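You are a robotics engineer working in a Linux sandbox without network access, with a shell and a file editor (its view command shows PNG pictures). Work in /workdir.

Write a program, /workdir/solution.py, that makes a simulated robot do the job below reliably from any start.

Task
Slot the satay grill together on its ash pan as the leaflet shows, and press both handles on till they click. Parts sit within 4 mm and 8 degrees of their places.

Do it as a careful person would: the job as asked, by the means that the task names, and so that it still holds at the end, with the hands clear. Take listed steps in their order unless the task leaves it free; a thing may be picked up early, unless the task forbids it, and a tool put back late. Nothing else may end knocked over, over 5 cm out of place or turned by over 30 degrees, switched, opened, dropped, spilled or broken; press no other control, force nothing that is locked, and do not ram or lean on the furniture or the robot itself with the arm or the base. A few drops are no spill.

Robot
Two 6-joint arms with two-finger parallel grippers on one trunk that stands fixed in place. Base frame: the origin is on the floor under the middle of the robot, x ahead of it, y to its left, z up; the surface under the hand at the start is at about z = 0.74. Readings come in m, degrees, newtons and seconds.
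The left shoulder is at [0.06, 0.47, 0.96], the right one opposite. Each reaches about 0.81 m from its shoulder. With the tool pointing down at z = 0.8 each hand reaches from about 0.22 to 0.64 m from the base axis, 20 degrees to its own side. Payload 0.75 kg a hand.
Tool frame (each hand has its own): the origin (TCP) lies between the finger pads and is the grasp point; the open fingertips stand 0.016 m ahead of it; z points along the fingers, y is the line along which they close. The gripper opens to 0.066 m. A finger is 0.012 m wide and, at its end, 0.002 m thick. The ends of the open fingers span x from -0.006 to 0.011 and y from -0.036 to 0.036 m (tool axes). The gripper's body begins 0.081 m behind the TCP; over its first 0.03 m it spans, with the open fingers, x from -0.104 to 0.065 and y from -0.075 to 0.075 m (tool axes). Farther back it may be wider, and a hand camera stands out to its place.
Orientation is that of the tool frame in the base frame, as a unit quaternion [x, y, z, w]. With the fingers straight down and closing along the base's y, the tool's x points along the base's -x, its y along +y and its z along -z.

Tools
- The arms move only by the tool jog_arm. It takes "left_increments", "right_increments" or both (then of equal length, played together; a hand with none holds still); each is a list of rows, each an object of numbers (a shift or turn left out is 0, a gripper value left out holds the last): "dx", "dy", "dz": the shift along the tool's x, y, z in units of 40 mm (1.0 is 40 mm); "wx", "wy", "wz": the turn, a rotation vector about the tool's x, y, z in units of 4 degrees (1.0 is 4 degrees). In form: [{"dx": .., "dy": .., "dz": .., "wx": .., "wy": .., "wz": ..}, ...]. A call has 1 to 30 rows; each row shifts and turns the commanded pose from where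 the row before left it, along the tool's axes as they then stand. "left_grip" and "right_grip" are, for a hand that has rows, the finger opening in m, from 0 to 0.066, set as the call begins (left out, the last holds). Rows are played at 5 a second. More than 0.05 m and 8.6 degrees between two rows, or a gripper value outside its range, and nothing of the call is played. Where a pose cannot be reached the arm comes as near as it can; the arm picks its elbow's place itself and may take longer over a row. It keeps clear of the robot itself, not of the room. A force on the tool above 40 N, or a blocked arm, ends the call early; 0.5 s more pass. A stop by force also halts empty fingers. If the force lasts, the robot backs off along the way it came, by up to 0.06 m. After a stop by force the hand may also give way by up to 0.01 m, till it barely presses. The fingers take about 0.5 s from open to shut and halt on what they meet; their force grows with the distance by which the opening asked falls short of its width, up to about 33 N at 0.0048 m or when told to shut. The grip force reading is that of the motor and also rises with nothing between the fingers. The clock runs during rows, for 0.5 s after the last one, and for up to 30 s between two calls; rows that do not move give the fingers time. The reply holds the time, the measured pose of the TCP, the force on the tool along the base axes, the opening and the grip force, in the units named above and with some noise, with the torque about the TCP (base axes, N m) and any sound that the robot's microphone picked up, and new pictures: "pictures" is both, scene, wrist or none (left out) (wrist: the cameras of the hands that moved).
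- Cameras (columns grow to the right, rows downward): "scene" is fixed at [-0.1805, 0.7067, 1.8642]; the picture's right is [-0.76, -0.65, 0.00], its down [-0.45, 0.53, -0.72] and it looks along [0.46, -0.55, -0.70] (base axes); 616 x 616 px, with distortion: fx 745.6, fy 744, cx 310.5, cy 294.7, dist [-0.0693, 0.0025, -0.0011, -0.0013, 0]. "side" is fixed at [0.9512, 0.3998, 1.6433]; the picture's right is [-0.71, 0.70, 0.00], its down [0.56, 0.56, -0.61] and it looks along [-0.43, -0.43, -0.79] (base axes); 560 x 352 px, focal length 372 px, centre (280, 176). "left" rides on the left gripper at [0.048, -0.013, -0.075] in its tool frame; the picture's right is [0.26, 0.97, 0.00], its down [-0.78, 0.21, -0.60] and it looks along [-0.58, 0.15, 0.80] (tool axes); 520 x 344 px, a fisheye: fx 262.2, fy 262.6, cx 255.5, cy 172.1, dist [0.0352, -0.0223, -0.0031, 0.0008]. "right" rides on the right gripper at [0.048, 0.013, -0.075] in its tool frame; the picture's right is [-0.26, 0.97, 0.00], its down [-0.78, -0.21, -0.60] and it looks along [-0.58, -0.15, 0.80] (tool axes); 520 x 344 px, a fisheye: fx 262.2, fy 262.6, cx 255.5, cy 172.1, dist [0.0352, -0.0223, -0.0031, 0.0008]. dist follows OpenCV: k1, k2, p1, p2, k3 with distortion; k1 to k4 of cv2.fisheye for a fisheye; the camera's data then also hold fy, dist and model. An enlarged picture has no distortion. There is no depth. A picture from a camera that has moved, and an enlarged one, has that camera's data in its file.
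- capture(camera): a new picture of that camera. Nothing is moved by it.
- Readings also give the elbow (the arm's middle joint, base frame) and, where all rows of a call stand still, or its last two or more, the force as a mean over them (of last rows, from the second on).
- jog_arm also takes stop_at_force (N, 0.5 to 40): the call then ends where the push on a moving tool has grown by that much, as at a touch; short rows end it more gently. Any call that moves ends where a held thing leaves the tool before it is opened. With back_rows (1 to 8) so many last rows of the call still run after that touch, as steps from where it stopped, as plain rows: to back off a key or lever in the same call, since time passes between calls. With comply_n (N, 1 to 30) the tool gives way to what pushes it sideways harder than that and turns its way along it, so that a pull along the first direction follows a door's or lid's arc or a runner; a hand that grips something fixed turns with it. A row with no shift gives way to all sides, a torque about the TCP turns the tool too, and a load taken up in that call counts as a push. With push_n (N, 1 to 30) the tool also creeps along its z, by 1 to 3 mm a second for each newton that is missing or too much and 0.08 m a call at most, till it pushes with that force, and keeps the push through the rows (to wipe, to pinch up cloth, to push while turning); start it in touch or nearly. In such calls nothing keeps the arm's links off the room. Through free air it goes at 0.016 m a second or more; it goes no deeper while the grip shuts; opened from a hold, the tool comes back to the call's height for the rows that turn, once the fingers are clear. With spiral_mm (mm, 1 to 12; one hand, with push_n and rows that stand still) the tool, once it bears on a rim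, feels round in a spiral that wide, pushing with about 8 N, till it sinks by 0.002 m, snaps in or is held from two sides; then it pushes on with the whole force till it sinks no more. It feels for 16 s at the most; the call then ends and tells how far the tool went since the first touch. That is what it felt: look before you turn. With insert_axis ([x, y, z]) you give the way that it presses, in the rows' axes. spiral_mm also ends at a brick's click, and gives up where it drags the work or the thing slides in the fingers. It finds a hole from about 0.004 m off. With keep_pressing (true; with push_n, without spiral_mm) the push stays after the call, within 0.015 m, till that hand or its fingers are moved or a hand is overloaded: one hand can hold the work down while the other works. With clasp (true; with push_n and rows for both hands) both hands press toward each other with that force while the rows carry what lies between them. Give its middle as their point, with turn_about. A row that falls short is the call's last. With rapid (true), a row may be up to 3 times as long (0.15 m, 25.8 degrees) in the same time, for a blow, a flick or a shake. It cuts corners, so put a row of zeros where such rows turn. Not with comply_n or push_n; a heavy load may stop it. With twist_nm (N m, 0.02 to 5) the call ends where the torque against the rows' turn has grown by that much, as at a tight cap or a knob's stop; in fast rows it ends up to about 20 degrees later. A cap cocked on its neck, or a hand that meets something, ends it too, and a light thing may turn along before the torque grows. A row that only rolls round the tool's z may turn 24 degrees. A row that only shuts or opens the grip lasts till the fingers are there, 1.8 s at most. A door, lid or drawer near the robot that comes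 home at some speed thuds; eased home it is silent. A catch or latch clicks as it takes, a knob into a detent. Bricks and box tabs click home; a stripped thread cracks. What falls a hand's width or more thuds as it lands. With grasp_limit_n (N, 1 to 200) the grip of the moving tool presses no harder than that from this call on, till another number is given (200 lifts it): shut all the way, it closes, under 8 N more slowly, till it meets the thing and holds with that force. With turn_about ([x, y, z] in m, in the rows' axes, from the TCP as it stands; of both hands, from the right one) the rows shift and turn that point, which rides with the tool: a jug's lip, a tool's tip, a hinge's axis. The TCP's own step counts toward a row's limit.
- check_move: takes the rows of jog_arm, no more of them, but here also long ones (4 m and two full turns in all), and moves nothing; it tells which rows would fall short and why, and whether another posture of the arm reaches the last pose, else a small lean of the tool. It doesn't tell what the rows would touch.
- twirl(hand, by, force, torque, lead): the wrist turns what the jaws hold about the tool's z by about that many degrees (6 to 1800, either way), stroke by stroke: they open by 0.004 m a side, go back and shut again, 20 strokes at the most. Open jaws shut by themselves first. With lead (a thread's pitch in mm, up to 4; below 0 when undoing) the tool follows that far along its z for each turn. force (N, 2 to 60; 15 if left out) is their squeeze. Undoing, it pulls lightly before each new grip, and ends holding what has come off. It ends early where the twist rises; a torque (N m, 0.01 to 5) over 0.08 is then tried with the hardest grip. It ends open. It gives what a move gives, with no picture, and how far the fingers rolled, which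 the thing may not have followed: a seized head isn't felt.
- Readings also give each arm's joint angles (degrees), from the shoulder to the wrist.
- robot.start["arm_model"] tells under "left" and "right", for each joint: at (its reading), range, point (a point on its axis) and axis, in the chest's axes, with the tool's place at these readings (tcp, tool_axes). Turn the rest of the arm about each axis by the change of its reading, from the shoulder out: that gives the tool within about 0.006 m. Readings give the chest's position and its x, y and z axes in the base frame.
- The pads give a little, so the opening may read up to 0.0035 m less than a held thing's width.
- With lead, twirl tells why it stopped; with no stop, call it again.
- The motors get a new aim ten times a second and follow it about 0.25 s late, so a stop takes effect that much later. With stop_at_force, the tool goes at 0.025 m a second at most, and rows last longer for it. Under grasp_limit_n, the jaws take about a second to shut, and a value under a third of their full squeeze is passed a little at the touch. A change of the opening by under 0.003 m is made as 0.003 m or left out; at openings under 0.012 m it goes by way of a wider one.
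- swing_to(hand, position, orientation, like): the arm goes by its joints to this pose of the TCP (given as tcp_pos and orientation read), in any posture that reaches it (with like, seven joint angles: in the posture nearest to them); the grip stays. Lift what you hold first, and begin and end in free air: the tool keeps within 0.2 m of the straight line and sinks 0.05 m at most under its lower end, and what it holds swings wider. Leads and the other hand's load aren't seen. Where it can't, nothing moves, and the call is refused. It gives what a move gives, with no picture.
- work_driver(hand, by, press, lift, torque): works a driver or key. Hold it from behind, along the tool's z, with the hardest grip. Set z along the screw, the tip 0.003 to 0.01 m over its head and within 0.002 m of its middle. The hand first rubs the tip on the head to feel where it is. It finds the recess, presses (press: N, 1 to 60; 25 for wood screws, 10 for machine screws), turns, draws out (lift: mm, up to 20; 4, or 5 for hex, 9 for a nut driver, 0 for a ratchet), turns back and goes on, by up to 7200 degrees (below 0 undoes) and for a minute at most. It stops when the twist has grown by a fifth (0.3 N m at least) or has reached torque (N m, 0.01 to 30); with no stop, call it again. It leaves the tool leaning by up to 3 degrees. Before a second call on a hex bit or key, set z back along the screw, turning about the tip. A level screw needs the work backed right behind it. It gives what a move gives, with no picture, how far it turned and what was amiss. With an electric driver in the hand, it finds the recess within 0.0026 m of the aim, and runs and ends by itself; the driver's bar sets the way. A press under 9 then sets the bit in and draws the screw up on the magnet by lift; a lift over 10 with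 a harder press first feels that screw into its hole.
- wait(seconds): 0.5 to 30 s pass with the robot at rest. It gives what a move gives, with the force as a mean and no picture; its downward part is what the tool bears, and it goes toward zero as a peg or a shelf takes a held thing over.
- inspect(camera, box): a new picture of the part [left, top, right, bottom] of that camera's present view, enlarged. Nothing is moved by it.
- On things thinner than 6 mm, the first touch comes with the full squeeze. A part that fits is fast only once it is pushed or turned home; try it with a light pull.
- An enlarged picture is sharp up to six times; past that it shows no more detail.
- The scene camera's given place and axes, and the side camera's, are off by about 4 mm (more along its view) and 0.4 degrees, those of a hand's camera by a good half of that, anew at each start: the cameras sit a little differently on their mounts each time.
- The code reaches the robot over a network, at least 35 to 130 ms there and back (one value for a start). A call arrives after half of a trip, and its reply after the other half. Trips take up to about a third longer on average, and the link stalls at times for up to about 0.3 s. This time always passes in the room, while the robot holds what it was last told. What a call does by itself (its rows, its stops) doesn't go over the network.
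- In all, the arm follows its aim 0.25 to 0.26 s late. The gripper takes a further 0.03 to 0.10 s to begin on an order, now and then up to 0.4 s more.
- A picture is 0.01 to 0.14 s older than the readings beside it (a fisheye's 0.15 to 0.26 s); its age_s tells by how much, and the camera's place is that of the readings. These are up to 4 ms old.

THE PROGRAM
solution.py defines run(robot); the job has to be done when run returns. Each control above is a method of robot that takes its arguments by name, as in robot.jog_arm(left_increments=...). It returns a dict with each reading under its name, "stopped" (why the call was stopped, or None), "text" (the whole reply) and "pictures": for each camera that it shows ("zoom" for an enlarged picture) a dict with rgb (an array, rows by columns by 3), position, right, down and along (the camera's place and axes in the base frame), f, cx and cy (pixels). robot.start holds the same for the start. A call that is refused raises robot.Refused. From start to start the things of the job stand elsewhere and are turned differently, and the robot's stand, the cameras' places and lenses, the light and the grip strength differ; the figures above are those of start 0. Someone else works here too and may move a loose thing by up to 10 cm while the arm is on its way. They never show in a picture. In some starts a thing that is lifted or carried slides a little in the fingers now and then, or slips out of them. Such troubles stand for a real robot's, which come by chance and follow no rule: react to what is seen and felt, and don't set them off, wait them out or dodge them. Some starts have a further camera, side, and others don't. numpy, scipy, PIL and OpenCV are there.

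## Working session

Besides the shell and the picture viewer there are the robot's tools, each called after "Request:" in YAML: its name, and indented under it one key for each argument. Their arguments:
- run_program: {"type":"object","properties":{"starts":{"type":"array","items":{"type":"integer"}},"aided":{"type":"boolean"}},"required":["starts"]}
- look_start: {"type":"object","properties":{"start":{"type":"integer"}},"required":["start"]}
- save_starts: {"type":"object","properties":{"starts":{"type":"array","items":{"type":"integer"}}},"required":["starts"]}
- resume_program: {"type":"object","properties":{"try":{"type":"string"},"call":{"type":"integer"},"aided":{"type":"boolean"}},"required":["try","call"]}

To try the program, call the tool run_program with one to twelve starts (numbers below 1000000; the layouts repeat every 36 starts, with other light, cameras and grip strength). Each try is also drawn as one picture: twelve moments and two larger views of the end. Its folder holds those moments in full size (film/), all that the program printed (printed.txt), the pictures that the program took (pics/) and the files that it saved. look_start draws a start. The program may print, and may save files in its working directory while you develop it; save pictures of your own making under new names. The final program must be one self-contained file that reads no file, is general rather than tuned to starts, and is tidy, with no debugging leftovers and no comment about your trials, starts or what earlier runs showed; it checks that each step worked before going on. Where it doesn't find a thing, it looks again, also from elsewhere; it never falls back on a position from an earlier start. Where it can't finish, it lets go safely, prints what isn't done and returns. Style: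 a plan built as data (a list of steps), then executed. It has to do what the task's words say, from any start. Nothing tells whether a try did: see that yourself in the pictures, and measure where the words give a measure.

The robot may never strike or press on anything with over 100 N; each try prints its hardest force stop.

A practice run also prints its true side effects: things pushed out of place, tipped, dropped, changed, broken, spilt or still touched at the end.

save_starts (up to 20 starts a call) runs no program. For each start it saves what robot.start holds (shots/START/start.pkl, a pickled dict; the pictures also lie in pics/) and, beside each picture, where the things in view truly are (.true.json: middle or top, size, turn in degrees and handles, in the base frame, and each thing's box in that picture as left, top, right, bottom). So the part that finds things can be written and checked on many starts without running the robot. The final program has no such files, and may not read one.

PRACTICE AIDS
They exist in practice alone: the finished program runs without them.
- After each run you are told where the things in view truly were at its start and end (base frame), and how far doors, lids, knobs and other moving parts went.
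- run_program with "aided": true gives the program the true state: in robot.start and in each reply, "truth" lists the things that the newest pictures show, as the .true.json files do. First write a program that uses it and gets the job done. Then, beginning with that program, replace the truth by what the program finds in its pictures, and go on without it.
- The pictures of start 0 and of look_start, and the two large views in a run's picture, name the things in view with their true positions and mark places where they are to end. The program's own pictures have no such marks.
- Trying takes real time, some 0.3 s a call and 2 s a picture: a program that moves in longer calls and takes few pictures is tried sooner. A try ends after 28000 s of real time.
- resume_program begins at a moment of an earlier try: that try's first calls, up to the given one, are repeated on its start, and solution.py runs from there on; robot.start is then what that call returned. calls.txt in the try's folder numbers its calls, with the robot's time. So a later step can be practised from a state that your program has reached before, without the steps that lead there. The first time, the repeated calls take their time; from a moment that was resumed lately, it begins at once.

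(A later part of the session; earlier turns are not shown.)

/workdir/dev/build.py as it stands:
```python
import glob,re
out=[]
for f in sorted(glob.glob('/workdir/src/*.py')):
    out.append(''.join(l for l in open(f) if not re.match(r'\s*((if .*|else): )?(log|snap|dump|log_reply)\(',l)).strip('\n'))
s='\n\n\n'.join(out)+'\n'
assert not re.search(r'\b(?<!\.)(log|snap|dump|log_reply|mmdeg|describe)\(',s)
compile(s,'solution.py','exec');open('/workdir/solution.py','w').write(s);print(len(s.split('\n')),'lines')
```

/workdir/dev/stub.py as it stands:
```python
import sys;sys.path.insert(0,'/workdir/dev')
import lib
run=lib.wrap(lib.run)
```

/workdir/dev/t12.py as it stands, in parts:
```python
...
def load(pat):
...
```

View /workdir/runs/028_start150/film.png

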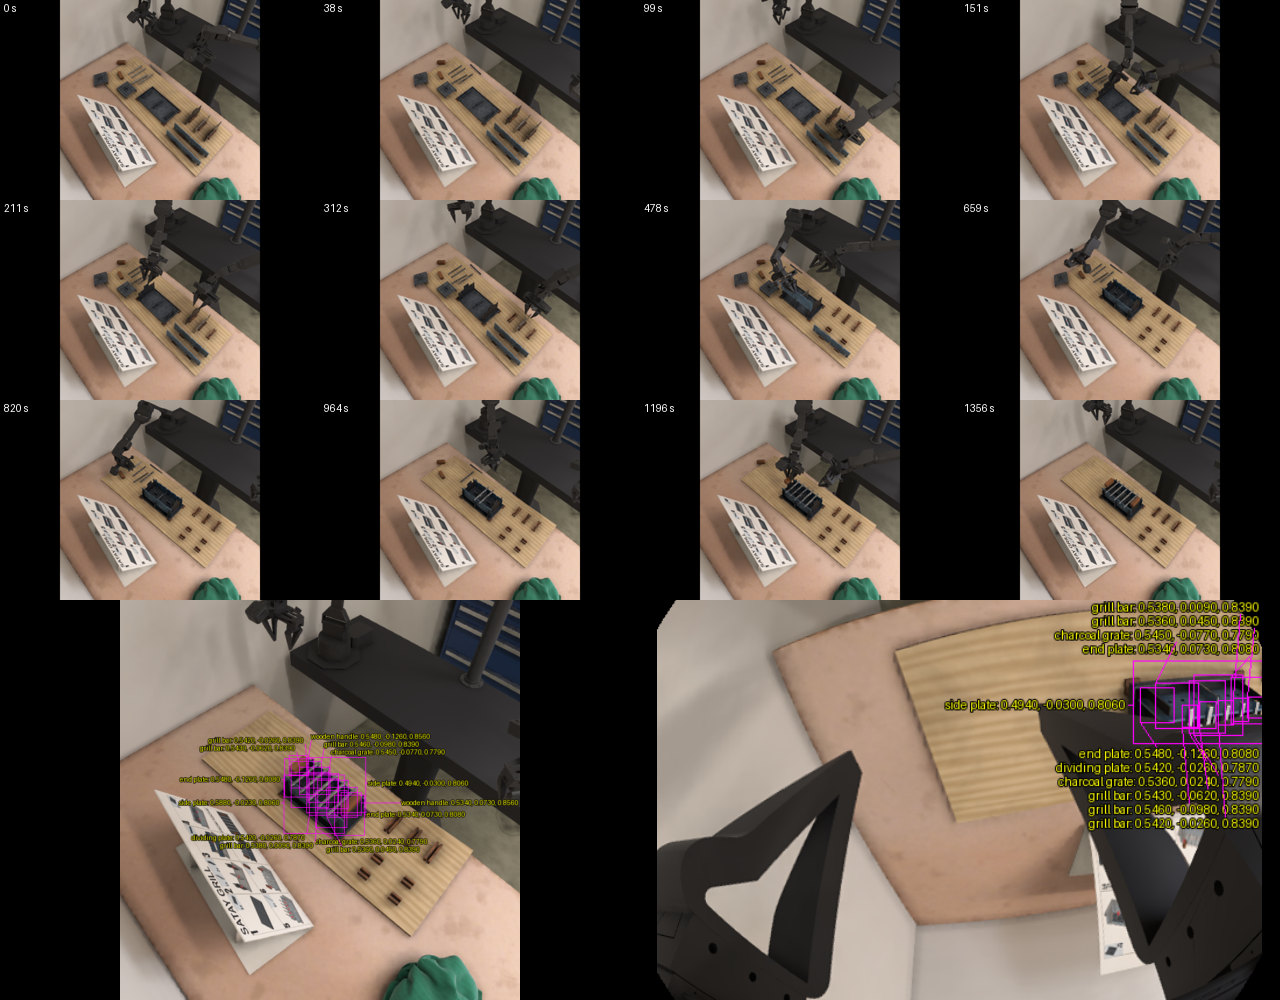

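```bash
cd /workdir && cp dev/stub.py solution.py; cat dev/q.sh dev/l.sh
```

```text
#!/bin/bash
# troubles of runs: dev/q.sh 017
for d in /workdir/runs/$1*; do echo "== $(basename $d)"; grep -a 'TROUBLE\|REPLY\|LOST\|Error\|Trouble\|BOARD\|Not in\|grill is\|forget' $d/printed.txt | grep -av "REPLY \['heard: snap'\]" | sed 's/ [0-9]*s\]/]/; s/; the commanded.*//; s/(the readings.*//' | uniq -c | tr -s ' ' | cut -c1-${2:-130}; done
#!/bin/bash
# dev/l.sh run from to [exclude] : log lines between call numbers
grep -a '^\[' /workdir/runs/$1/printed.txt | awk -v a=$2 -v b=$3 '{n=substr($1,2)+0} n>=a&&n<=b' | grep -av "${4:-zzz}" | sed 's/\[(.*trim.*//; s/stopped in row \([0-9]*\).*\] \[/STOP \1 [/; s/stopped in row.*/STOP/; s/ [0-9]*s\]/]/' | tr -s ' ' | cut -c1-${5:-150}
```

Request:
run_program:
  starts: [157,150,161,166,147,144,146,149,151,152]

```text
start 157: the program ran to its end; ended at 1235 s after 794 calls; force stops 0; side effects: none; picture: runs/029_start157/film.png
truly, at the start (base frame, m): end plate middle [0.44, 0.18, 0.802], turned -90.0 degrees; end plate middle [0.44, 0.32, 0.802], turned -90.0 degrees; dividing plate middle [0.44, 0.25, 0.781], turned -90.0 degrees; side plate middle [0.622, 0.265, 0.784], turned -90.0 degrees; side plate middle [0.562, 0.265, 0.784], turned -90.0 degrees; charcoal grate middle [0.626, -0.262, 0.773], turned 18.0 degrees; charcoal grate middle [0.608, -0.422, 0.773], turned -78.0 degrees; grill bar middle [0.335, -0.447, 0.75], turned -18.0 degrees; grill bar middle [0.41, -0.357, 0.754], turned -92.0 degrees; grill bar middle [0.444, -0.269, 0.754], turned -90.0 degrees; grill bar middle [0.328, -0.256, 0.744], turned -174.0 degrees; grill bar middle [0.36, -0.146, 0.754], turned 74.0 degrees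; wooden handle middle [0.485, -0.48, 0.751], turned -154.0 degrees; wooden handle middle [0.414, -0.41, 0.762], turned 0.0 degrees; grill kitting board middle [0.51, -0.025, 0.753], turned -90.0 degrees; ash pan middle [0.525, -0.025, 0.76], turned -90.0 degrees
truly, at the end (base frame, m): end plate middle [0.525, 0.075, 0.808], turned 90.0 degrees; end plate middle [0.526, -0.125, 0.808], turned -90.0 degrees; dividing plate middle [0.525, -0.025, 0.787], turned -90.0 degrees; side plate middle [0.478, -0.025, 0.806], turned -90.0 degrees; side plate middle [0.572, -0.025, 0.806], turned -90.0 degrees; charcoal grate middle [0.526, 0.024, 0.779], turned 90.0 degrees; charcoal grate middle [0.524, -0.075, 0.779], turned -90.0 degrees; grill bar middle [0.525, 0.047, 0.839], turned -152.0 degrees; grill bar middle [0.524, -0.061, 0.839], turned 90.0 degrees; grill bar middle [0.525, -0.025, 0.839], turned 90.0 degrees; grill bar middle [0.525, -0.097, 0.839], turned -90.0 degrees; grill bar middle [0.525, 0.011, 0.839], turned 30.0 degrees; wooden handle middle [0.525, 0.075, 0.856], turned -90.0 degrees; wooden handle middle [0.526, -0.125, 0.856], turned -90.0 degrees

start 150: the program ran to its end; ended at 1283 s after 784 calls; force stops 1, the hardest at 40 N; side effects: none; picture: runs/029_start150/film.png
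truly, at the start (base frame, m): end plate middle [0.49, 0.18, 0.802], turned -90.0 degrees; end plate middle [0.49, 0.32, 0.802], turned -90.0 degrees; dividing plate middle [0.49, 0.25, 0.781], turned -90.0 degrees; side plate middle [0.672, 0.265, 0.784], turned -90.0 degrees; side plate middle [0.612, 0.265, 0.784], turned -90.0 degrees; charcoal grate middle [0.648, -0.24, 0.773], turned -90.0 degrees; charcoal grate middle [0.721, -0.434, 0.769], turned -119.0 degrees; grill bar middle [0.528, -0.258, 0.754], turned -95.0 degrees; grill bar middle [0.494, -0.231, 0.754], turned -90.0 degrees; grill bar middle [0.381, -0.257, 0.744], turned -8.0 degrees; grill bar middle [0.494, -0.307, 0.754], turned -90.0 degrees; grill bar middle [0.494, -0.345, 0.754], turned -90.0 degrees; wooden handle middle [0.524, -0.468, 0.759], turned -147.0 degrees; wooden handle middle [0.603, -0.368, 0.762], turned 164.0 degrees; grill kitting board middle [0.56, -0.025, 0.753], turned -90.0 degrees; ash pan middle [0.575, -0.025, 0.76], turned -90.0 degrees
truly, at the end (base frame, m): end plate middle [0.534, 0.073, 0.808], turned -86.0 degrees; end plate middle [0.548, -0.127, 0.808], turned -86.0 degrees; dividing plate middle [0.541, -0.026, 0.787], turned 94.0 degrees; side plate middle [0.494, -0.03, 0.806], turned -86.0 degrees; side plate middle [0.588, -0.023, 0.806], turned -86.0 degrees; charcoal grate middle [0.544, -0.077, 0.779], turned -86.0 degrees; charcoal grate middle [0.536, 0.024, 0.779], turned -86.0 degrees; grill bar middle [0.535, 0.045, 0.839], turned -86.0 degrees; grill bar middle [0.543, -0.063, 0.839], turned -86.0 degrees; grill bar middle [0.546, -0.098, 0.839], turned 45.0 degrees; grill bar middle [0.538, 0.009, 0.839], turned -86.0 degrees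; grill bar middle [0.54, -0.027, 0.839], turned 94.0 degrees; wooden handle middle [0.534, 0.073, 0.856], turned -85.0 degrees; wooden handle middle [0.548, -0.127, 0.856], turned 94.0 degrees

start 161: the program ran to its end; ended at 1207 s after 733 calls; force stops 0; side effects: none; picture: runs/029_start161/film.png
truly, at the start (base frame, m): end plate middle [0.44, 0.18, 0.802], turned -90.0 degrees; end plate middle [0.44, 0.32, 0.802], turned -90.0 degrees; dividing plate middle [0.44, 0.25, 0.781], turned -90.0 degrees; side plate middle [0.622, 0.265, 0.784], turned -90.0 degrees; side plate middle [0.562, 0.265, 0.784], turned -90.0 degrees; charcoal grate middle [0.598, -0.24, 0.773], turned -90.0 degrees; charcoal grate middle [0.598, -0.37, 0.773], turned -90.0 degrees; grill bar middle [0.444, -0.193, 0.754], turned -90.0 degrees; grill bar middle [0.341, -0.256, 0.751], turned -23.0 degrees; grill bar middle [0.444, -0.269, 0.754], turned -90.0 degrees; grill bar middle [0.576, -0.458, 0.753], turned 72.0 degrees; grill bar middle [0.444, -0.345, 0.754], turned -90.0 degrees; wooden handle middle [0.366, -0.467, 0.759], turned -52.0 degrees; wooden handle middle [0.316, -0.375, 0.751], turned -178.0 degrees; grill kitting board middle [0.51, -0.025, 0.753], turned -90.0 degrees; ash pan middle [0.525, -0.025, 0.76], turned -90.0 degrees
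truly, at the end (base frame, m): end plate middle [0.526, -0.125, 0.808], turned 90.0 degrees; end plate middle [0.526, 0.075, 0.808], turned 90.0 degrees; dividing plate middle [0.526, -0.025, 0.787], turned -90.0 degrees; side plate middle [0.479, -0.025, 0.806], turned -90.0 degrees; side plate middle [0.573, -0.025, 0.806], turned -90.0 degrees; charcoal grate middle [0.527, 0.025, 0.779], turned -90.0 degrees; charcoal grate middle [0.527, -0.076, 0.779], turned -90.0 degrees; grill bar middle [0.527, 0.047, 0.839], turned 90.0 degrees; grill bar middle [0.526, -0.061, 0.839], turned 90.0 degrees; grill bar middle [0.524, 0.011, 0.839], turned -90.0 degrees; grill bar middle [0.526, -0.097, 0.839], turned -90.0 degrees; grill bar middle [0.527, -0.025, 0.839], turned 90.0 degrees; wooden handle middle [0.526, -0.125, 0.856], turned 90.0 degrees; wooden handle middle [0.526, 0.076, 0.856], turned 91.0 degrees

start 166: the program ran to its end; ended at 1104 s after 724 calls; force stops 1, the hardest at 40 N; side effects: none; picture: runs/029_start166/film.png
truly, at the start (base frame, m): end plate middle [0.49, 0.13, 0.802], turned -90.0 degrees; end plate middle [0.49, 0.27, 0.802], turned -90.0 degrees; dividing plate middle [0.49, 0.2, 0.781], turned -90.0 degrees; side plate middle [0.672, 0.215, 0.784], turned -90.0 degrees; side plate middle [0.612, 0.215, 0.784], turned -90.0 degrees; charcoal grate middle [0.648, -0.29, 0.773], turned -90.0 degrees; charcoal grate middle [0.669, -0.467, 0.773], turned -37.0 degrees; grill bar middle [0.494, -0.243, 0.754], turned -90.0 degrees; grill bar middle [0.425, -0.5, 0.754], turned -170.0 degrees; grill bar middle [0.507, -0.318, 0.754], turned 73.0 degrees; grill bar middle [0.519, -0.478, 0.754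], turned -109.0 degrees; grill bar middle [0.494, -0.395, 0.754], turned -90.0 degrees; wooden handle middle [0.403, -0.284, 0.762], turned 8.0 degrees; wooden handle middle [0.616, -0.37, 0.762], turned 73.0 degrees; ash pan middle [0.575, -0.075, 0.76], turned -90.0 degrees; grill kitting board middle [0.56, -0.075, 0.753], turned -90.0 degrees
truly, at the end (base frame, m): end plate middle [0.538, 0.026, 0.808], turned -87.0 degrees; end plate middle [0.551, -0.174, 0.808], turned 94.0 degrees; dividing plate middle [0.544, -0.074, 0.787], turned 93.0 degrees; side plate middle [0.497, -0.077, 0.806], turned -86.0 degrees; side plate middle [0.592, -0.071, 0.806], turned -86.0 degrees; charcoal grate middle [0.541, -0.023, 0.779], turned 93.0 degrees; charcoal grate middle [0.548, -0.122, 0.779], turned -87.0 degrees; grill bar middle [0.549, -0.146, 0.839], turned -86.0 degrees; grill bar middle [0.539, -0.002, 0.839], turned -87.0 degrees; grill bar middle [0.545, -0.074, 0.839], turned 93.0 degrees; grill bar middle [0.548, -0.109, 0.839], turned 94.0 degrees; grill bar middle [0.542, -0.038, 0.839], turned 93.0 degrees; wooden handle middle [0.551, -0.174, 0.856], turned -87.0 degrees; wooden handle middle [0.538, 0.026, 0.856], turned 94.0 degrees

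start 147: the program ran to its end; ended at 1291 s after 854 calls; force stops 0; side effects: none; picture: runs/029_start147/film.png
truly, at the start (base frame, m): end plate middle [0.49, 0.18, 0.802], turned -90.0 degrees; end plate middle [0.49, 0.32, 0.802], turned -90.0 degrees; dividing plate middle [0.49, 0.25, 0.781], turned -90.0 degrees; side plate middle [0.672, 0.265, 0.784], turned -90.0 degrees; side plate middle [0.612, 0.265, 0.784], turned -90.0 degrees; charcoal grate middle [0.614, -0.24, 0.773], turned -113.0 degrees; charcoal grate middle [0.686, -0.397, 0.773], turned -73.0 degrees; grill bar middle [0.456, -0.19, 0.754], turned 36.0 degrees; grill bar middle [0.719, -0.201, 0.754], turned -3.0 degrees; grill bar middle [0.476, -0.28, 0.754], turned -88.0 degrees; grill bar middle [0.447, -0.305, 0.754], turned 89.0 degrees; grill bar middle [0.494, -0.345, 0.754], turned -90.0 degrees; wooden handle middle [0.56, -0.423, 0.762], turned 111.0 degrees; wooden handle middle [0.458, -0.469, 0.759], turned -30.0 degrees; grill kitting board middle [0.56, -0.025, 0.753], turned -90.0 degrees; ash pan middle [0.575, -0.025, 0.76], turned -90.0 degrees
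truly, at the end (base frame, m): end plate middle [0.529, 0.074, 0.808], turned -85.0 degrees; end plate middle [0.546, -0.126, 0.808], turned -85.0 degrees; dividing plate middle [0.537, -0.026, 0.787], turned 95.0 degrees; side plate middle [0.49, -0.03, 0.806], turned -85.0 degrees; side plate middle [0.585, -0.022, 0.806], turned -85.0 degrees; charcoal grate middle [0.542, -0.077, 0.779], turned -85.0 degrees; charcoal grate middle [0.533, 0.024, 0.779], turned -85.0 degrees; grill bar middle [0.536, 0.01, 0.839], turned 95.0 degrees; grill bar middle [0.543, -0.099, 0.839], turned -85.0 degrees; grill bar middle [0.54, -0.062, 0.839], turned 95.0 degrees; grill bar middle [0.533, 0.045, 0.839], turned -85.0 degrees; grill bar middle [0.537, -0.026, 0.839], turned 95.0 degrees; wooden handle middle [0.546, -0.127, 0.856], turned 95.0 degrees; wooden handle middle [0.529, 0.074, 0.856], turned 96.0 degrees

start 144: the program ran to its end; ended at 1003 s after 660 calls; force stops 0; side effects: none; picture: runs/029_start144/film.png
truly, at the start (base frame, m): end plate middle [0.44, 0.18, 0.802], turned -90.0 degrees; end plate middle [0.44, 0.32, 0.802], turned -90.0 degrees; dividing plate middle [0.44, 0.25, 0.781], turned -90.0 degrees; side plate middle [0.622, 0.265, 0.784], turned -90.0 degrees; side plate middle [0.562, 0.265, 0.784], turned -90.0 degrees; charcoal grate middle [0.598, -0.24, 0.773], turned -90.0 degrees; charcoal grate middle [0.684, -0.38, 0.769], turned -121.0 degrees; grill bar middle [0.444, -0.193, 0.754], turned -90.0 degrees; grill bar middle [0.444, -0.231, 0.754], turned -90.0 degrees; grill bar middle [0.339, -0.202, 0.746], turned -5.0 degrees; grill bar middle [0.444, -0.307, 0.754], turned -90.0 degrees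; grill bar middle [0.444, -0.345, 0.754], turned -90.0 degrees; wooden handle middle [0.479, -0.429, 0.762], turned 98.0 degrees; wooden handle middle [0.361, -0.412, 0.762], turned -125.0 degrees; grill kitting board middle [0.51, -0.025, 0.753], turned -90.0 degrees; ash pan middle [0.525, -0.025, 0.76], turned -90.0 degrees
truly, at the end (base frame, m): end plate middle [0.525, 0.075, 0.808], turned -90.0 degrees; end plate middle [0.525, -0.126, 0.808], turned -90.0 degrees; dividing plate middle [0.525, -0.025, 0.787], turned 90.0 degrees; side plate middle [0.478, -0.025, 0.806], turned -90.0 degrees; side plate middle [0.572, -0.025, 0.806], turned -90.0 degrees; charcoal grate middle [0.525, -0.074, 0.779], turned -90.0 degrees; charcoal grate middle [0.526, 0.025, 0.779], turned -91.0 degrees; grill bar middle [0.526, -0.061, 0.839], turned -90.0 degrees; grill bar middle [0.525, 0.046, 0.839], turned 90.0 degrees; grill bar middle [0.526, -0.097, 0.839], turned -179.0 degrees; grill bar middle [0.526, -0.025, 0.839], turned 90.0 degrees; grill bar middle [0.525, 0.01, 0.839], turned -90.0 degrees; wooden handle middle [0.525, -0.126, 0.856], turned -90.0 degrees; wooden handle middle [0.525, 0.075, 0.856], turned 90.0 degrees

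start 146: the program ran to its end; ended at 1128 s after 718 calls; force stops 0; side effects: none; picture: runs/029_start146/film.png
truly, at the start (base frame, m): end plate middle [0.44, 0.18, 0.802], turned -90.0 degrees; end plate middle [0.44, 0.32, 0.802], turned -90.0 degrees; dividing plate middle [0.44, 0.25, 0.781], turned -90.0 degrees; side plate middle [0.622, 0.265, 0.784], turned -90.0 degrees; side plate middle [0.562, 0.265, 0.784], turned -90.0 degrees; charcoal grate middle [0.609, -0.252, 0.773], turned -136.0 degrees; charcoal grate middle [0.642, -0.39, 0.769], turned -95.0 degrees; grill bar middle [0.451, -0.218, 0.754], turned 80.0 degrees; grill bar middle [0.465, -0.465, 0.744], turned -89.0 degrees; grill bar middle [0.337, -0.216, 0.744], turned -177.0 degrees; grill bar middle [0.444, -0.307, 0.754], turned -90.0 degrees; grill bar middle [0.48, -0.349, 0.754], turned -82.0 degrees; wooden handle middle [0.34, -0.362, 0.76], turned -135.0 degrees; wooden handle middle [0.532, -0.417, 0.762], turned 92.0 degrees; grill kitting board middle [0.51, -0.025, 0.753], turned -90.0 degrees; ash pan middle [0.525, -0.025, 0.76], turned -90.0 degrees
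truly, at the end (base frame, m): end plate middle [0.525, -0.125, 0.808], turned 90.0 degrees; end plate middle [0.525, 0.075, 0.808], turned 90.0 degrees; dividing plate middle [0.525, -0.025, 0.787], turned 90.0 degrees; side plate middle [0.478, -0.025, 0.806], turned -90.0 degrees; side plate middle [0.573, -0.025, 0.806], turned -90.0 degrees; charcoal grate middle [0.525, -0.076, 0.779], turned -90.0 degrees; charcoal grate middle [0.523, 0.026, 0.779], turned -90.0 degrees; grill bar middle [0.526, -0.025, 0.839], turned 90.0 degrees; grill bar middle [0.524, -0.097, 0.839], turned -90.0 degrees; grill bar middle [0.526, -0.061, 0.839], turned 166.0 degrees; grill bar middle [0.525, 0.047, 0.839], turned -90.0 degrees; grill bar middle [0.526, 0.011, 0.839], turned -90.0 degrees; wooden handle middle [0.525, 0.075, 0.856], turned 90.0 degrees; wooden handle middle [0.525, -0.125, 0.856], turned -90.0 degrees

start 149: the program ran to its end; ended at 1070 s after 702 calls; force stops 0; side effects: none; picture: runs/029_start149/film.png
truly, at the start (base frame, m): end plate middle [0.44, 0.18, 0.802], turned -90.0 degrees; end plate middle [0.44, 0.32, 0.802], turned -90.0 degrees; dividing plate middle [0.44, 0.25, 0.781], turned -90.0 degrees; side plate middle [0.622, 0.265, 0.784], turned -90.0 degrees; side plate middle [0.562, 0.265, 0.784], turned -90.0 degrees; charcoal grate middle [0.598, -0.24, 0.773], turned -90.0 degrees; charcoal grate middle [0.569, -0.383, 0.773], turned -173.0 degrees; grill bar middle [0.444, -0.193, 0.754], turned -90.0 degrees; grill bar middle [0.444, -0.231, 0.754], turned -90.0 degrees; grill bar middle [0.444, -0.269, 0.754], turned -90.0 degrees; grill bar middle [0.394, -0.295, 0.754], turned -90.0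 degrees; grill bar middle [0.339, -0.186, 0.75], turned -15.0 degrees; wooden handle middle [0.425, -0.356, 0.762], turned 53.0 degrees; wooden handle middle [0.493, -0.487, 0.751], turned -125.0 degrees; ash pan middle [0.525, -0.025, 0.76], turned -90.0 degrees; grill kitting board middle [0.51, -0.025, 0.753], turned -90.0 degrees
truly, at the end (base frame, m): end plate middle [0.525, 0.075, 0.808], turned -90.0 degrees; end plate middle [0.524, -0.125, 0.808], turned -90.0 degrees; dividing plate middle [0.525, -0.025, 0.787], turned 90.0 degrees; side plate middle [0.477, -0.025, 0.806], turned -90.0 degrees; side plate middle [0.572, -0.025, 0.806], turned -90.0 degrees; charcoal grate middle [0.524, 0.025, 0.779], turned -90.0 degrees; charcoal grate middle [0.526, -0.075, 0.779], turned 90.0 degrees; grill bar middle [0.525, 0.011, 0.839], turned -90.0 degrees; grill bar middle [0.523, -0.025, 0.839], turned -90.0 degrees; grill bar middle [0.526, 0.048, 0.839], turned -90.0 degrees; grill bar middle [0.525, -0.061, 0.839], turned 90.0 degrees; grill bar middle [0.524, -0.097, 0.839], turned 90.0 degrees; wooden handle middle [0.524, -0.125, 0.856], turned -90.0 degrees; wooden handle middle [0.525, 0.075, 0.856], turned -90.0 degrees

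start 151: the program ran to its end; ended at 958 s after 612 calls; force stops 0; side effects: none; picture: runs/029_start151/film.png
truly, at the start (base frame, m): end plate middle [0.39, 0.13, 0.802], turned -90.0 degrees; end plate middle [0.39, 0.27, 0.802], turned -90.0 degrees; dividing plate middle [0.39, 0.2, 0.781], turned -90.0 degrees; side plate middle [0.572, 0.215, 0.784], turned -90.0 degrees; side plate middle [0.512, 0.215, 0.784], turned -90.0 degrees; charcoal grate middle [0.536, -0.279, 0.773], turned -172.0 degrees; charcoal grate middle [0.589, -0.508, 0.769], turned -32.0 degrees; grill bar middle [0.325, -0.237, 0.754], turned -83.0 degrees; grill bar middle [0.394, -0.281, 0.754], turned -90.0 degrees; grill bar middle [0.384, -0.332, 0.754], turned 87.0 degrees; grill bar middle [0.394, -0.357, 0.754], turned -90.0 degrees; grill bar middle [0.394, -0.395, 0.754], turned -90.0 degrees; wooden handle middle [0.443, -0.51, 0.761], turned 178.0 degrees; wooden handle middle [0.34, -0.458, 0.762], turned 35.0 degrees; grill kitting board middle [0.46, -0.075, 0.753], turned -90.0 degrees; ash pan middle [0.475, -0.075, 0.76], turned -90.0 degrees
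truly, at the end (base frame, m): end plate middle [0.475, 0.025, 0.808], turned 90.0 degrees; end plate middle [0.475, -0.175, 0.808], turned -90.0 degrees; dividing plate middle [0.475, -0.075, 0.787], turned 90.0 degrees; side plate middle [0.428, -0.075, 0.806], turned -90.0 degrees; side plate middle [0.522, -0.075, 0.806], turned -90.0 degrees; charcoal grate middle [0.475, -0.126, 0.779], turned -90.0 degrees; charcoal grate middle [0.475, -0.025, 0.779], turned 90.0 degrees; grill bar middle [0.474, -0.039, 0.839], turned -90.0 degrees; grill bar middle [0.474, -0.002, 0.839], turned 90.0 degrees; grill bar middle [0.474, -0.11, 0.839], turned 90.0 degrees; grill bar middle [0.475, -0.146, 0.839], turned 90.0 degrees; grill bar middle [0.474, -0.074, 0.839], turned 90.0 degrees; wooden handle middle [0.475, 0.025, 0.856], turned -91.0 degrees; wooden handle middle [0.475, -0.175, 0.856], turned -90.0 degrees; green work t-shirt middle [0.643, 0.492, 0.784], its own corners (two of the hem, then the upper outer ends) [[0.737, 0.5, 0.743], [0.633, 0.474, 0.742], [0.724, 0.621, 0.752], [0.712, 0.433, 0.741]], the middle of its top edge [0.533, 0.524, 0.745], 12% lying open

start 152: the program ran to its end; ended at 1039 s after 725 calls; force stops 0; side effects: none; picture: runs/029_start152/film.png
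truly, at the start (base frame, m): end plate middle [0.39, 0.13, 0.802], turned -90.0 degrees; end plate middle [0.39, 0.27, 0.802], turned -90.0 degrees; dividing plate middle [0.39, 0.2, 0.781], turned -90.0 degrees; side plate middle [0.572, 0.215, 0.784], turned -90.0 degrees; side plate middle [0.512, 0.215, 0.784], turned -90.0 degrees; charcoal grate middle [0.548, -0.29, 0.773], turned -90.0 degrees; charcoal grate middle [0.548, -0.42, 0.773], turned -90.0 degrees; grill bar middle [0.394, -0.243, 0.754], turned -90.0 degrees; grill bar middle [0.394, -0.281, 0.754], turned -90.0 degrees; grill bar middle [0.612, -0.396, 0.754], turned -2.0 degrees; grill bar middle [0.464, -0.373, 0.754], turned 9.0 degrees; grill bar middle [0.296, -0.433, 0.753], turned -27.0 degrees; wooden handle middle [0.461, -0.484, 0.762], turned 132.0 degrees; wooden handle middle [0.405, -0.342, 0.762], turned -108.0 degrees; grill kitting board middle [0.46, -0.075, 0.753], turned -90.0 degrees; ash pan middle [0.475, -0.075, 0.76], turned -90.0 degrees
truly, at the end (base frame, m): end plate middle [0.476, 0.025, 0.808], turned -90.0 degrees; end plate middle [0.475, -0.175, 0.808], turned -90.0 degrees; dividing plate middle [0.475, -0.075, 0.787], turned 90.0 degrees; side plate middle [0.429, -0.075, 0.806], turned -90.0 degrees; side plate middle [0.523, -0.075, 0.806], turned -90.0 degrees; charcoal grate middle [0.476, -0.026, 0.779], turned -90.0 degrees; charcoal grate middle [0.475, -0.125, 0.779], turned -90.0 degrees; grill bar middle [0.476, -0.003, 0.839], turned -90.0 degrees; grill bar middle [0.477, -0.039, 0.839], turned 90.0 degrees; grill bar middle [0.476, -0.111, 0.839], turned -90.0 degrees; grill bar middle [0.476, -0.075, 0.839], turned -90.0 degrees;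 grill bar middle [0.475, -0.147, 0.839], turned -178.0 degrees; wooden handle middle [0.476, 0.025, 0.856], turned 90.0 degrees; wooden handle middle [0.475, -0.175, 0.856], turned 90.0 degrees; green work t-shirt middle [0.643, 0.492, 0.784], its own corners (two of the hem, then the upper outer ends) [[0.737, 0.5, 0.743], [0.633, 0.474, 0.742], [0.724, 0.621, 0.752], [0.712, 0.433, 0.741]], the middle of its top edge [0.533, 0.524, 0.745], 12% lying open
```

```bash
cd /workdir; python3 dev/build.py; python3 - <<'EOF'
import json,glob
f=sorted(glob.glob('shots/13/pics/*scene*.true.json'))[0]
d=json.load(open(f))
for t in (d if isinstance(d,list) else d.get('things',d)):
    if 'bar' in str(t)[:60]: print(t)
EOF
dev/q.sh 029 150
```

```text
2447 lines
{'name': 'grill bar', 'centre': [0.335, -0.447, 0.75], 'size': [0.008, 0.124, 0.008], 'yaw': -18.0, 'tilt': 16, 'foot_top_z': [0.74, 0.76], 'box': [450, 211, 493, 243]}
{'name': 'grill bar', 'centre': [0.41, -0.357, 0.754], 'size': [0.008, 0.124, 0.008], 'yaw': -92.0, 'tilt': 0, 'foot_top_z': [0.75, 0.758], 'box': [390, 224, 448, 255]}
{'name': 'grill bar', 'centre': [0.444, -0.269, 0.754], 'size': [0.008, 0.124, 0.008], 'yaw': -90.0, 'tilt': 0, 'foot_top_z': [0.75, 0.758], 'box': [368, 252, 412, 277]}
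{'name': 'grill bar', 'centre': [0.328, -0.256, 0.744], 'size': [0.008, 0.124, 0.008], 'yaw': -174.0, 'tilt': 180, 'foot_top_z': [0.74, 0.748], 'box': [418, 270, 446, 321]}
{'name': 'grill bar', 'centre': [0.36, -0.146, 0.754], 'size': [0.008, 0.124, 0.008], 'yaw': 74.0, 'tilt': 0, 'foot_top_z': [0.75, 0.758], 'box': [377, 316, 416, 349]}
== 029_start144
 1 The grill is together and both handles have clicked.
== 029_start146
 1 [376] LOST bar
 1 [394] TROUBLE the right hand does not get hold of the bar
 1 The grill is together and both handles have clicked.
== 029_start147
 1 [245] BOARD AT [-37.65 -2.95 0. 0.01 0. 4.66] [65, 107, 494, 495, 488]
 1 [356] REPLY ['stopped in row 7 (right hand): the held thing left the tool
 1 [356] TROUBLE the grate slipped out of the right hand
 1 [358] LOST grate
 1 [563] REPLY ['stopped in row 4 (right hand): the held thing left the tool
 1 [563] TROUBLE the bar slipped out of the right hand
 1 [570] LOST bar
 1 [674] LOST bar
 1 The grill is together and both handles have clicked.
== 029_start149
 1 [350] TROUBLE the grate has slid in the fingers
 1 The grill is together and both handles have clicked.
== 029_start150
 1 [220] BOARD AT [-33.82 -2.59 -0. 0.01 -0. 4.19] [78, 123, 542, 552, 546]
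 1 [349] LOST grate
 1 [382] REPLY ['stopped in row 13 (right hand): the force on the tool passed its limit at 40 N 
 1 [382] TROUBLE the right arm is held up
 1 [598] LOST bar
 1 The grill is together and both handles have clicked.
== 029_start151
 1 The grill is together and both handles have clicked.
== 029_start152
 1 [342] LOST grate
 1 [502] REPLY ['stopped in row 6 (right hand): the held thing left the tool
 1 [502] TROUBLE the bar slipped out of the right hand
 1 [509] LOST bar
 1 The grill is together and both handles have clicked.
== 029_start157
 1 [330] TROUBLE the grate has slid in the fingers
 1 [534] REPLY ['stopped in row 6 (right hand): the held thing left the tool
 1 [534] TROUBLE the bar slipped out of the right hand
 1 [536] LOST bar
 1 The grill is together and both handles have clicked.
== 029_start161
 1 [528] LOST bar
 1 The grill is together and both handles have clicked.
== 029_start166
 1 [225] BOARD AT [-28.13 -0.28 -0. 0.01 0. 3.46] [146, 431, 604, 615, 621]
 1 [287] REPLY ['stopped in row 7 (left hand): the force on the tool passed its limit at 40 N 
 1 [289] TROUBLE the side plate does not come loose
 1 The grill is together and both handles have clicked.
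```

```bash
cd /workdir && dev/l.sh 029_start150 368 400 zzz 200; echo; dev/l.sh 029_start166 276 300 zzz 200; cat dev/t18.py
```

```text
[369] travel right 30 err [ 0.06 -0.25 0.54 -0.13 -0.18 0.21]
[373] see grate 70 0.82 [-0.05 0.22 0.04 0. 0. 0.03] 
[374] glide right miss 3.40 mm 0.33 deg
[375] glide right miss 4.07 mm 0.21 deg
[376] glide right miss 0.68 mm 0.30 deg
[378] glide right miss 2.16 mm 0.32 deg
[379] glide right miss 1.73 mm 0.37 deg
[380] grasp right grate 27.599999999999998 [ 0.01 -0.17 1.55 0.14 -0.37 -0.03]
[381] way by_the_board 16.6 r#17 c0.6 lean39 at(-0,47) w28/56 s510 n5 | l#17 c1.8 lean42 at(-0,50) w28/56 s520 n18 | l#9 c11.7 lean42 at(-0,50) w28/49 s567 n343
[382] REPLY ['STOP 13 [-8.3, -2.3, -1.8]
[382] TROUBLE the right arm is held up
[383] way by_the_board 16.6 r#17 c0.6 lean39 at(-0,47) w28/56 s510 n5 | l#17 c1.8 lean42 at(-0,50) w28/56 s520 n18 | l#9 c11.7 lean42 at(-0,50) w28/49 s567 n343
[384] travel right 26 err [ 0.05 -0.05 1.07 -0.38 -0.61 0.34]
[388] see grate 58 0.89 [ 0.05 4.36 0.45 5.83 -0.2 0.19] 
[389] down 8 [-1.62 1.53 10.62 0.4 0.1 -0.3 ] [-6.0, -11.0, 0.9]
[390] down 8 [-2.78 2.06 9.07 0.25 0.38 0.15] [-8.2, -15.8, 0.1]
[391] down -2 [-3.68 2.24 2.14 0.29 0.59 -0.02] [-0.7, -0.1, 1.1]
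[393] way directly 13.4 l#0 c1.8 lean42 at(-0,50) w28/56 s520 n2 | l#9 c11.7 lean42 at(-0,50) w28/49 s567 n450
[395] travel left 20 err [ 0.07 -0.27 0.67 0.16 -0.79 0.55]
[399] see grate 60 0.9 [-3.14 1.99 -0.52 0.06 -0.12 0.01] 
[400] glide left miss 4.09 mm 0.79 deg

[276] see side plate 151 0.85 [ 0.27 -0.43 -0.33 -0.14 -0.09 0.01] 
[276] PLACED far side plate 0.5 mm 0.2 deg [47.39 0.27 21.67]
[276] STEP near side plate t 398.0
[276] way hand_to_hand 5.7 l#1 c2.0 lean40 at(36,55) w3/31 s564 n13 | r#235 c0.2 lean40 at(-18,57) w3/25 s523 n1 | r#0 c0.9 lean40 at(-18,57) w3/31 s512 n15
[278] travel left 39 err [-0.06 -0.56 0.95 -0.17 -0.57 -0.53]
[282] see side plate 48 0.81 [ 0.18 -0.28 -0.01 -4.17 0.03 -0. ] 
[283] glide left miss 1.39 mm 0.31 deg
[285] glide left miss 0.73 mm 0.26 deg
[286] grasp left side plate 2.9 [ 0.78 -1.03 0.26 0.23 0.28 0.05]
[287] REPLY ['STOP 7 [-0.5, -0.1, -0.4]
[289] TROUBLE the side plate does not come loose
[289] way hand_to_hand 5.6 l#1 c2.0 lean40 at(36,55) w3/31 s562 n18 | r#235 c0.2 lean40 at(-18,57) w3/25 s523 n1 | r#0 c0.9 lean40 at(-18,57) w3/31 s512 n16
[290] travel left 3 err [ 0.06 0.52 0.44 -0.09 -0.4 -0.36]
[294] see side plate 49 0.81 [-0.28 0.26 0.12 -0.12 0.03 0.18] 
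[295] glide left miss 0.85 mm 0.38 deg
[297] glide left miss 1.10 mm 0.38 deg
[298] grasp left side plate 2.9 [-0.5 0.15 -0.08 -0.27 0.03 -0.03]
[299] way hand_to_hand 3.6 r#0 c0.2 lean40 at(-18,57) w3/25 s523 n1 | r#0 c0.9 lean40 at(-18,57) w3/31 s512 n7
[300] travel left 19 err [-0.06 0.02 -0.34 0.43 0.39 -0.18]
import sys;sys.path.insert(0,'/workdir/dev')
from t12 import *
R=load(sys.argv[1]);a,b=int(sys.argv[2]),int(sys.argv[3])
np.set_printoptions(precision=1,suppress=True,linewidth=200)
for r in R:
    if a<=r['i']<=b: print(r['i'],r['h'][0],r['n'],'st %.3f'%r['st'],'q',r['q'][1:3],'dq',r['dq'][[0,1,2,4]],'tau',r['tau'][[0,1,2,4]],'F',r['F'].round(),'Fr %.0f'%r['Fr'],(r['stop'] or '')[11:18])
```

```bash
cd /workdir && python3 dev/t18.py 029_start150 376 386; python3 dev/t18.py 029_start166 279 297
```

```text
376 r 2 st 0.567 q [54.9 52.3] dq [ 0.   0.1  0.6 -0.5] tau [ 0.6 -3.2 -2.6 -0.9] F [5. 1. 4.] Fr 5 
377 r 6 st 0.566 q [56.7 52.9] dq [ 0.   1.8  0.6 -2.4] tau [-0.2 -3.5 -2.5 -0.6] F [3. 0. 5.] Fr 4 
378 r 6 st 0.565 q [57.5 53.3] dq [ 0.   0.8  0.4 -1.2] tau [ 0.2 -3.  -2.2 -0.6] F [3. 1. 4.] Fr 3 
379 r 6 st 0.566 q [57.8 52.8] dq [ 0.   0.3 -0.5  0.7] tau [-0.1 -2.1 -0.9  0.1] F [-1. -0.  4.] Fr -1 
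380 r 4 st 0.566 q [57.8 52.8] dq [-0.1  0.   0.   0. ] tau [-0.   0.2  0.1 -0.1] F [-1. -0. -0.] Fr -1 
381 r 6 st 0.569 q [56.1 51.6] dq [ 0.  -1.7 -1.2  2.9] tau [0.2 6.9 3.6 0.3] F [  1.   0. -11.] Fr 0 
382 r 30 st 0.554 q [53.9 58.8] dq [ 2.8 -2.2  7.2 -2. ] tau [-1.1  2.8  3.4  2. ] F [-8. -2. -2.] Fr -9 row 13 
383 r 6 st 0.557 q [51.9 57.7] dq [ 0.  -2.  -1.1  2.9] tau [0.8 6.1 3.2 0.2] F [  0.   1. -10.] Fr 0 
384 r 27 st 0.508 q [44.3 77.3] dq [53.2 -7.6 19.6 -2.2] tau [-1.7  1.5  4.1  2.7] F [ -6. -12.   1.] Fr -13 
385 r 1 st 0.509 q [44.4 76.9] dq [ 0.   0.1 -0.4  0.1] tau [-0.5  2.7  3.3  1.3] F [-4. -7. -3.] Fr -8 
279 l 1 st 0.562 q [52.5 55.2] dq [ 0.   0.   0.1 -0.1] tau [-2.1 -0.8 -3.4 -3. ] F [17. -2. -1.] Fr 17 
283 l 5 st 0.547 q [50.  62.3] dq [ 0.3 -2.5  7.1 -6.7] tau [-3.4  0.7 -3.8 -3.8] F [21. -2. -5.] Fr 21 
284 l 6 st 0.547 q [52.3 62.3] dq [ 0.1  2.3  0.  -1.6] tau [ 1.4 -0.3  2.5  2.7] F [-13.   3.   4.] Fr -13 
285 l 6 st 0.548 q [53.7 61.9] dq [ 0.   1.4 -0.4 -0.3] tau [2.5 0.9 4.2 3.7] F [-18.   3.   3.] Fr -18 
286 l 4 st 0.547 q [53.7 62. ] dq [-0.1  0.   0.1 -0.5] tau [-2.  -2.  -5.  -3.3] F [20. -4. -1.] Fr 21 
287 l 8 st 0.549 q [53.6 61.4] dq [ 0.1 -0.1 -0.6  1.6] tau [0.3 0.5 0.4 0.3] F [-0. -0. -0.] Fr -0 row 7 (
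288 l 5 st 0.547 q [53.6 62. ] dq [-0.1  0.   0.6 -0.9] tau [-1.3 -4.6 -2.   0.6] F [-0.  3.  9.] Fr -1 
289 l 3 st 0.548 q [53.9 61.9] dq [ 0.   0.3 -0.1  0. ] tau [1.  0.7 1.2 0.7] F [-5. -0. -0.] Fr -5 
290 l 4 st 0.561 q [53.  55.4] dq [-0.2 -0.9 -6.5  8.3] tau [0.3 4.2 2.5 0.1] F [-2.  0. -7.] Fr -3 
291 l 1 st 0.562 q [53.  55.2] dq [ 0.   0.  -0.2  0.4] tau [2.1 2.1 3.5 2.4] F [-14.   1.  -1.] Fr -14 
295 l 2 st 0.558 q [52.7 56.9] dq [-0.1 -0.3  1.7 -1.7] tau [-3.1 -0.3 -4.5 -4.4] F [24. -3. -4.] Fr 24 
296 l 6 st 0.557 q [54.8 57.4] dq [ 0.   2.1  0.5 -1.7] tau [-0.6 -2.9 -2.3 -0.5] F [ 5. -0.  4.] Fr 5 
297 l 6 st 0.557 q [56.  57.4] dq [ 0.   1.2  0.  -0.8] tau [-0.3 -1.6 -0.9  0.2] F [1. 1. 3.] Fr 1 
```

```bash
cd /workdir && ls runs/029_start150 | head -20; ls runs/029_start150 | grep -i '37[0-9]\|38[0-9]'; ls runs/029_start166 | grep '28[0-9]\|29[0-9]'; sed -n 1,200p dev/devrun.py | cut -c1-220 | head -70
```

```text
calls.txt
film
film.png
log.pkl
o0060_stock.jpg
o0065_end_plate.jpg
o0079_end_plate.jpg
o0094_end_plate.jpg
o0108_end_plate.jpg
o0113_end_plate.jpg
o0127_end_plate.jpg
o0139_end_plate.jpg
o0144_dividing_plate.jpg
o0159_dividing_plate.jpg
o0173_dividing_plate.jpg
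o0185_dividing_plate.jpg
o0190_kitting_board.jpg
o0225_side_plate.jpg
o0239_side_plate.jpg
o0253_side_plate.jpg
o0373_grate.jpg
o0388_grate.jpg
state_381.pkl
state_382.pkl
o0282_side_plate.jpg
o0294_side_plate.jpg
state_289.pkl
state_299.pkl
# dev wrapper: exec'd after lib; logging + recording
_t0=time.time();_R=[None]
def log(*a):
    r=_R[0];print(f'[{len(r.log)-1 if r else 0} {time.time()-_t0:.0f}s]',*a,flush=True)
class Rec:
    def __init__(s,robot):
        s.r=robot;s.log=[('start',{},s.strip(robot.start))];s.start=robot.start;s.Refused=robot.Refused;_R[0]=s
    def strip(s,r):
        d=dict(r);d['pictures']={k:{a:b for a,b in v.items() if a!='rgb'} for k,v in r.get('pictures',{}).items()};return d
    def __getattr__(s,n):
        if n.startswith('__'): raise AttributeError(n)
        f=getattr(s.r,n)
        def g(**k):
            t=time.time();r=f(**k);d=s.strip(r);d['wall']=time.time()-t;s.log.append((n,k,d));return r
        return g
    def save(s): pickle.dump(s.log,open('log.pkl','wb'))
def snap(name,views,bodies,wanted=None):
    if _R[0] is None: return
    ims=[overlay(v,bodies,1.25,wanted) for v in views];mont(ims,f'o{len(_R[0].log)-1:04d}_{name}.jpg'.replace(' ','_'),len(ims),650,0.75)
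def wrap(main):
    def run(robot):
        import traceback
        r=Rec(robot)
        try: main(r)
        except Exception: traceback.print_exc(file=sys.stdout)
        r.save();print('\n'*3000)
    return run
class _P(pickle.Pickler):
    def persistent_id(s,o):
        if isinstance(o,Rec): return ('robot',)
        if isinstance(o,Shape): return ('shape',_shapes().index(o))
        if isinstance(o,np.ndarray) and o.ndim==3 and o.dtype==np.float32 and o.shape[2]==3 and o.shape[0]>300: return ('img',cv2.imencode('.png',o.astype(np.uint8))[1].tobytes())
class _U(pickle.Unpickler):
    def persistent_load(s,p):
        return _R[0] if p[0]=='robot' else _shapes()[p[1]] if p[0]=='shape' else cv2.imdecode(np.frombuffer(p[1],np.uint8),1).astype('f')
def _shapes(): return [*SHAPES.values(),PAN,BOARD,TABLE,KEEP_OUT,*FINGER_TIPS.values(),*FINGER_ROOTS.values(),PALM,FOREARM,UPPER_ARM,LEAFLET,WALL,PLATFORM]
def dump(o,f):
    if _R[0] is None: return
    with open(f,'wb') as h:_P(h).dump(o)
def undump(f): return _U(open(f,'rb')).load()
def describe(entries):
    o=[]
    for t,r,c in entries:
        if isinstance(t,InHand): continue
        h=t.hold(r,c);T=h.where@h.grip;g=h.grip@pose(FINGERTIP*X)
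        o.append(f"{h.arm.name[0]}#{r} c{t.costs[r,c]:.1f} lean{np.degrees(np.arccos(-T[2,2])):.0f} at({g[0,3]/MM:.0f},{g[2,3]/MM:.0f}) w{h.width/MM:.0f}/{h.opening/MM:.0f} s{h.arm.stretch(T)/MM:.0f} n{len(getattr(t,'ope
    return ' | '.join(o)
def job(robot,upto=99,state=None):
    if state:
        f=undump(state);n=int(state.split('_')[-1][:-4]);robot.log+=[robot.log[0]]*n;patch(f)
    else:
        f=Fitter(robot);f.prepare()
    for s in PLAN[:upto]:
        if s.name not in f.fitted: f.carry_out(s)
    dump(f,f'state_{len(robot.log)-1}.pkl');f.cell.withdraw();return f
class Replay:
    """feeds the logged replies of a run, from call n on"""
    Refused=KeyError
    def __init__(s,run,n=0):
        s.L=pickle.load(open(f'/workdir/runs/{run}/log.pkl','rb'));s.n=n;s.run=run
        F={c:iter(sorted(glob.glob(f'/workdir/runs/{run}/pics/*_{c}.png'),key=lambda f:-int(os.path.basename(f).split('_')[0]))) for c in('left','right','scene','side','zoom')}
        for nm,k,d in s.L[::-1]:
            for c,p in d['pictures'].items():
                if 'file' not in p: p['file']=next(F[c],None)
        s.start=s.get(n)
    def get(s,n):
        d=dict(s.L[n][2]);d['pictures']={c:dict(p,rgb=cv2.imread(p['file'])[:,:,::-1].copy()) for c,p in d['pictures'].items() if p['file']};return d
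    def __getattr__(s,nm):
        if nm.startswith('__'): raise AttributeError(nm)
        def g(**k):
```

View /workdir/runs/029_start150/o0373_grate.jpg

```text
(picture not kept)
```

View /workdir/runs/029_start166/o0282_side_plate.jpg

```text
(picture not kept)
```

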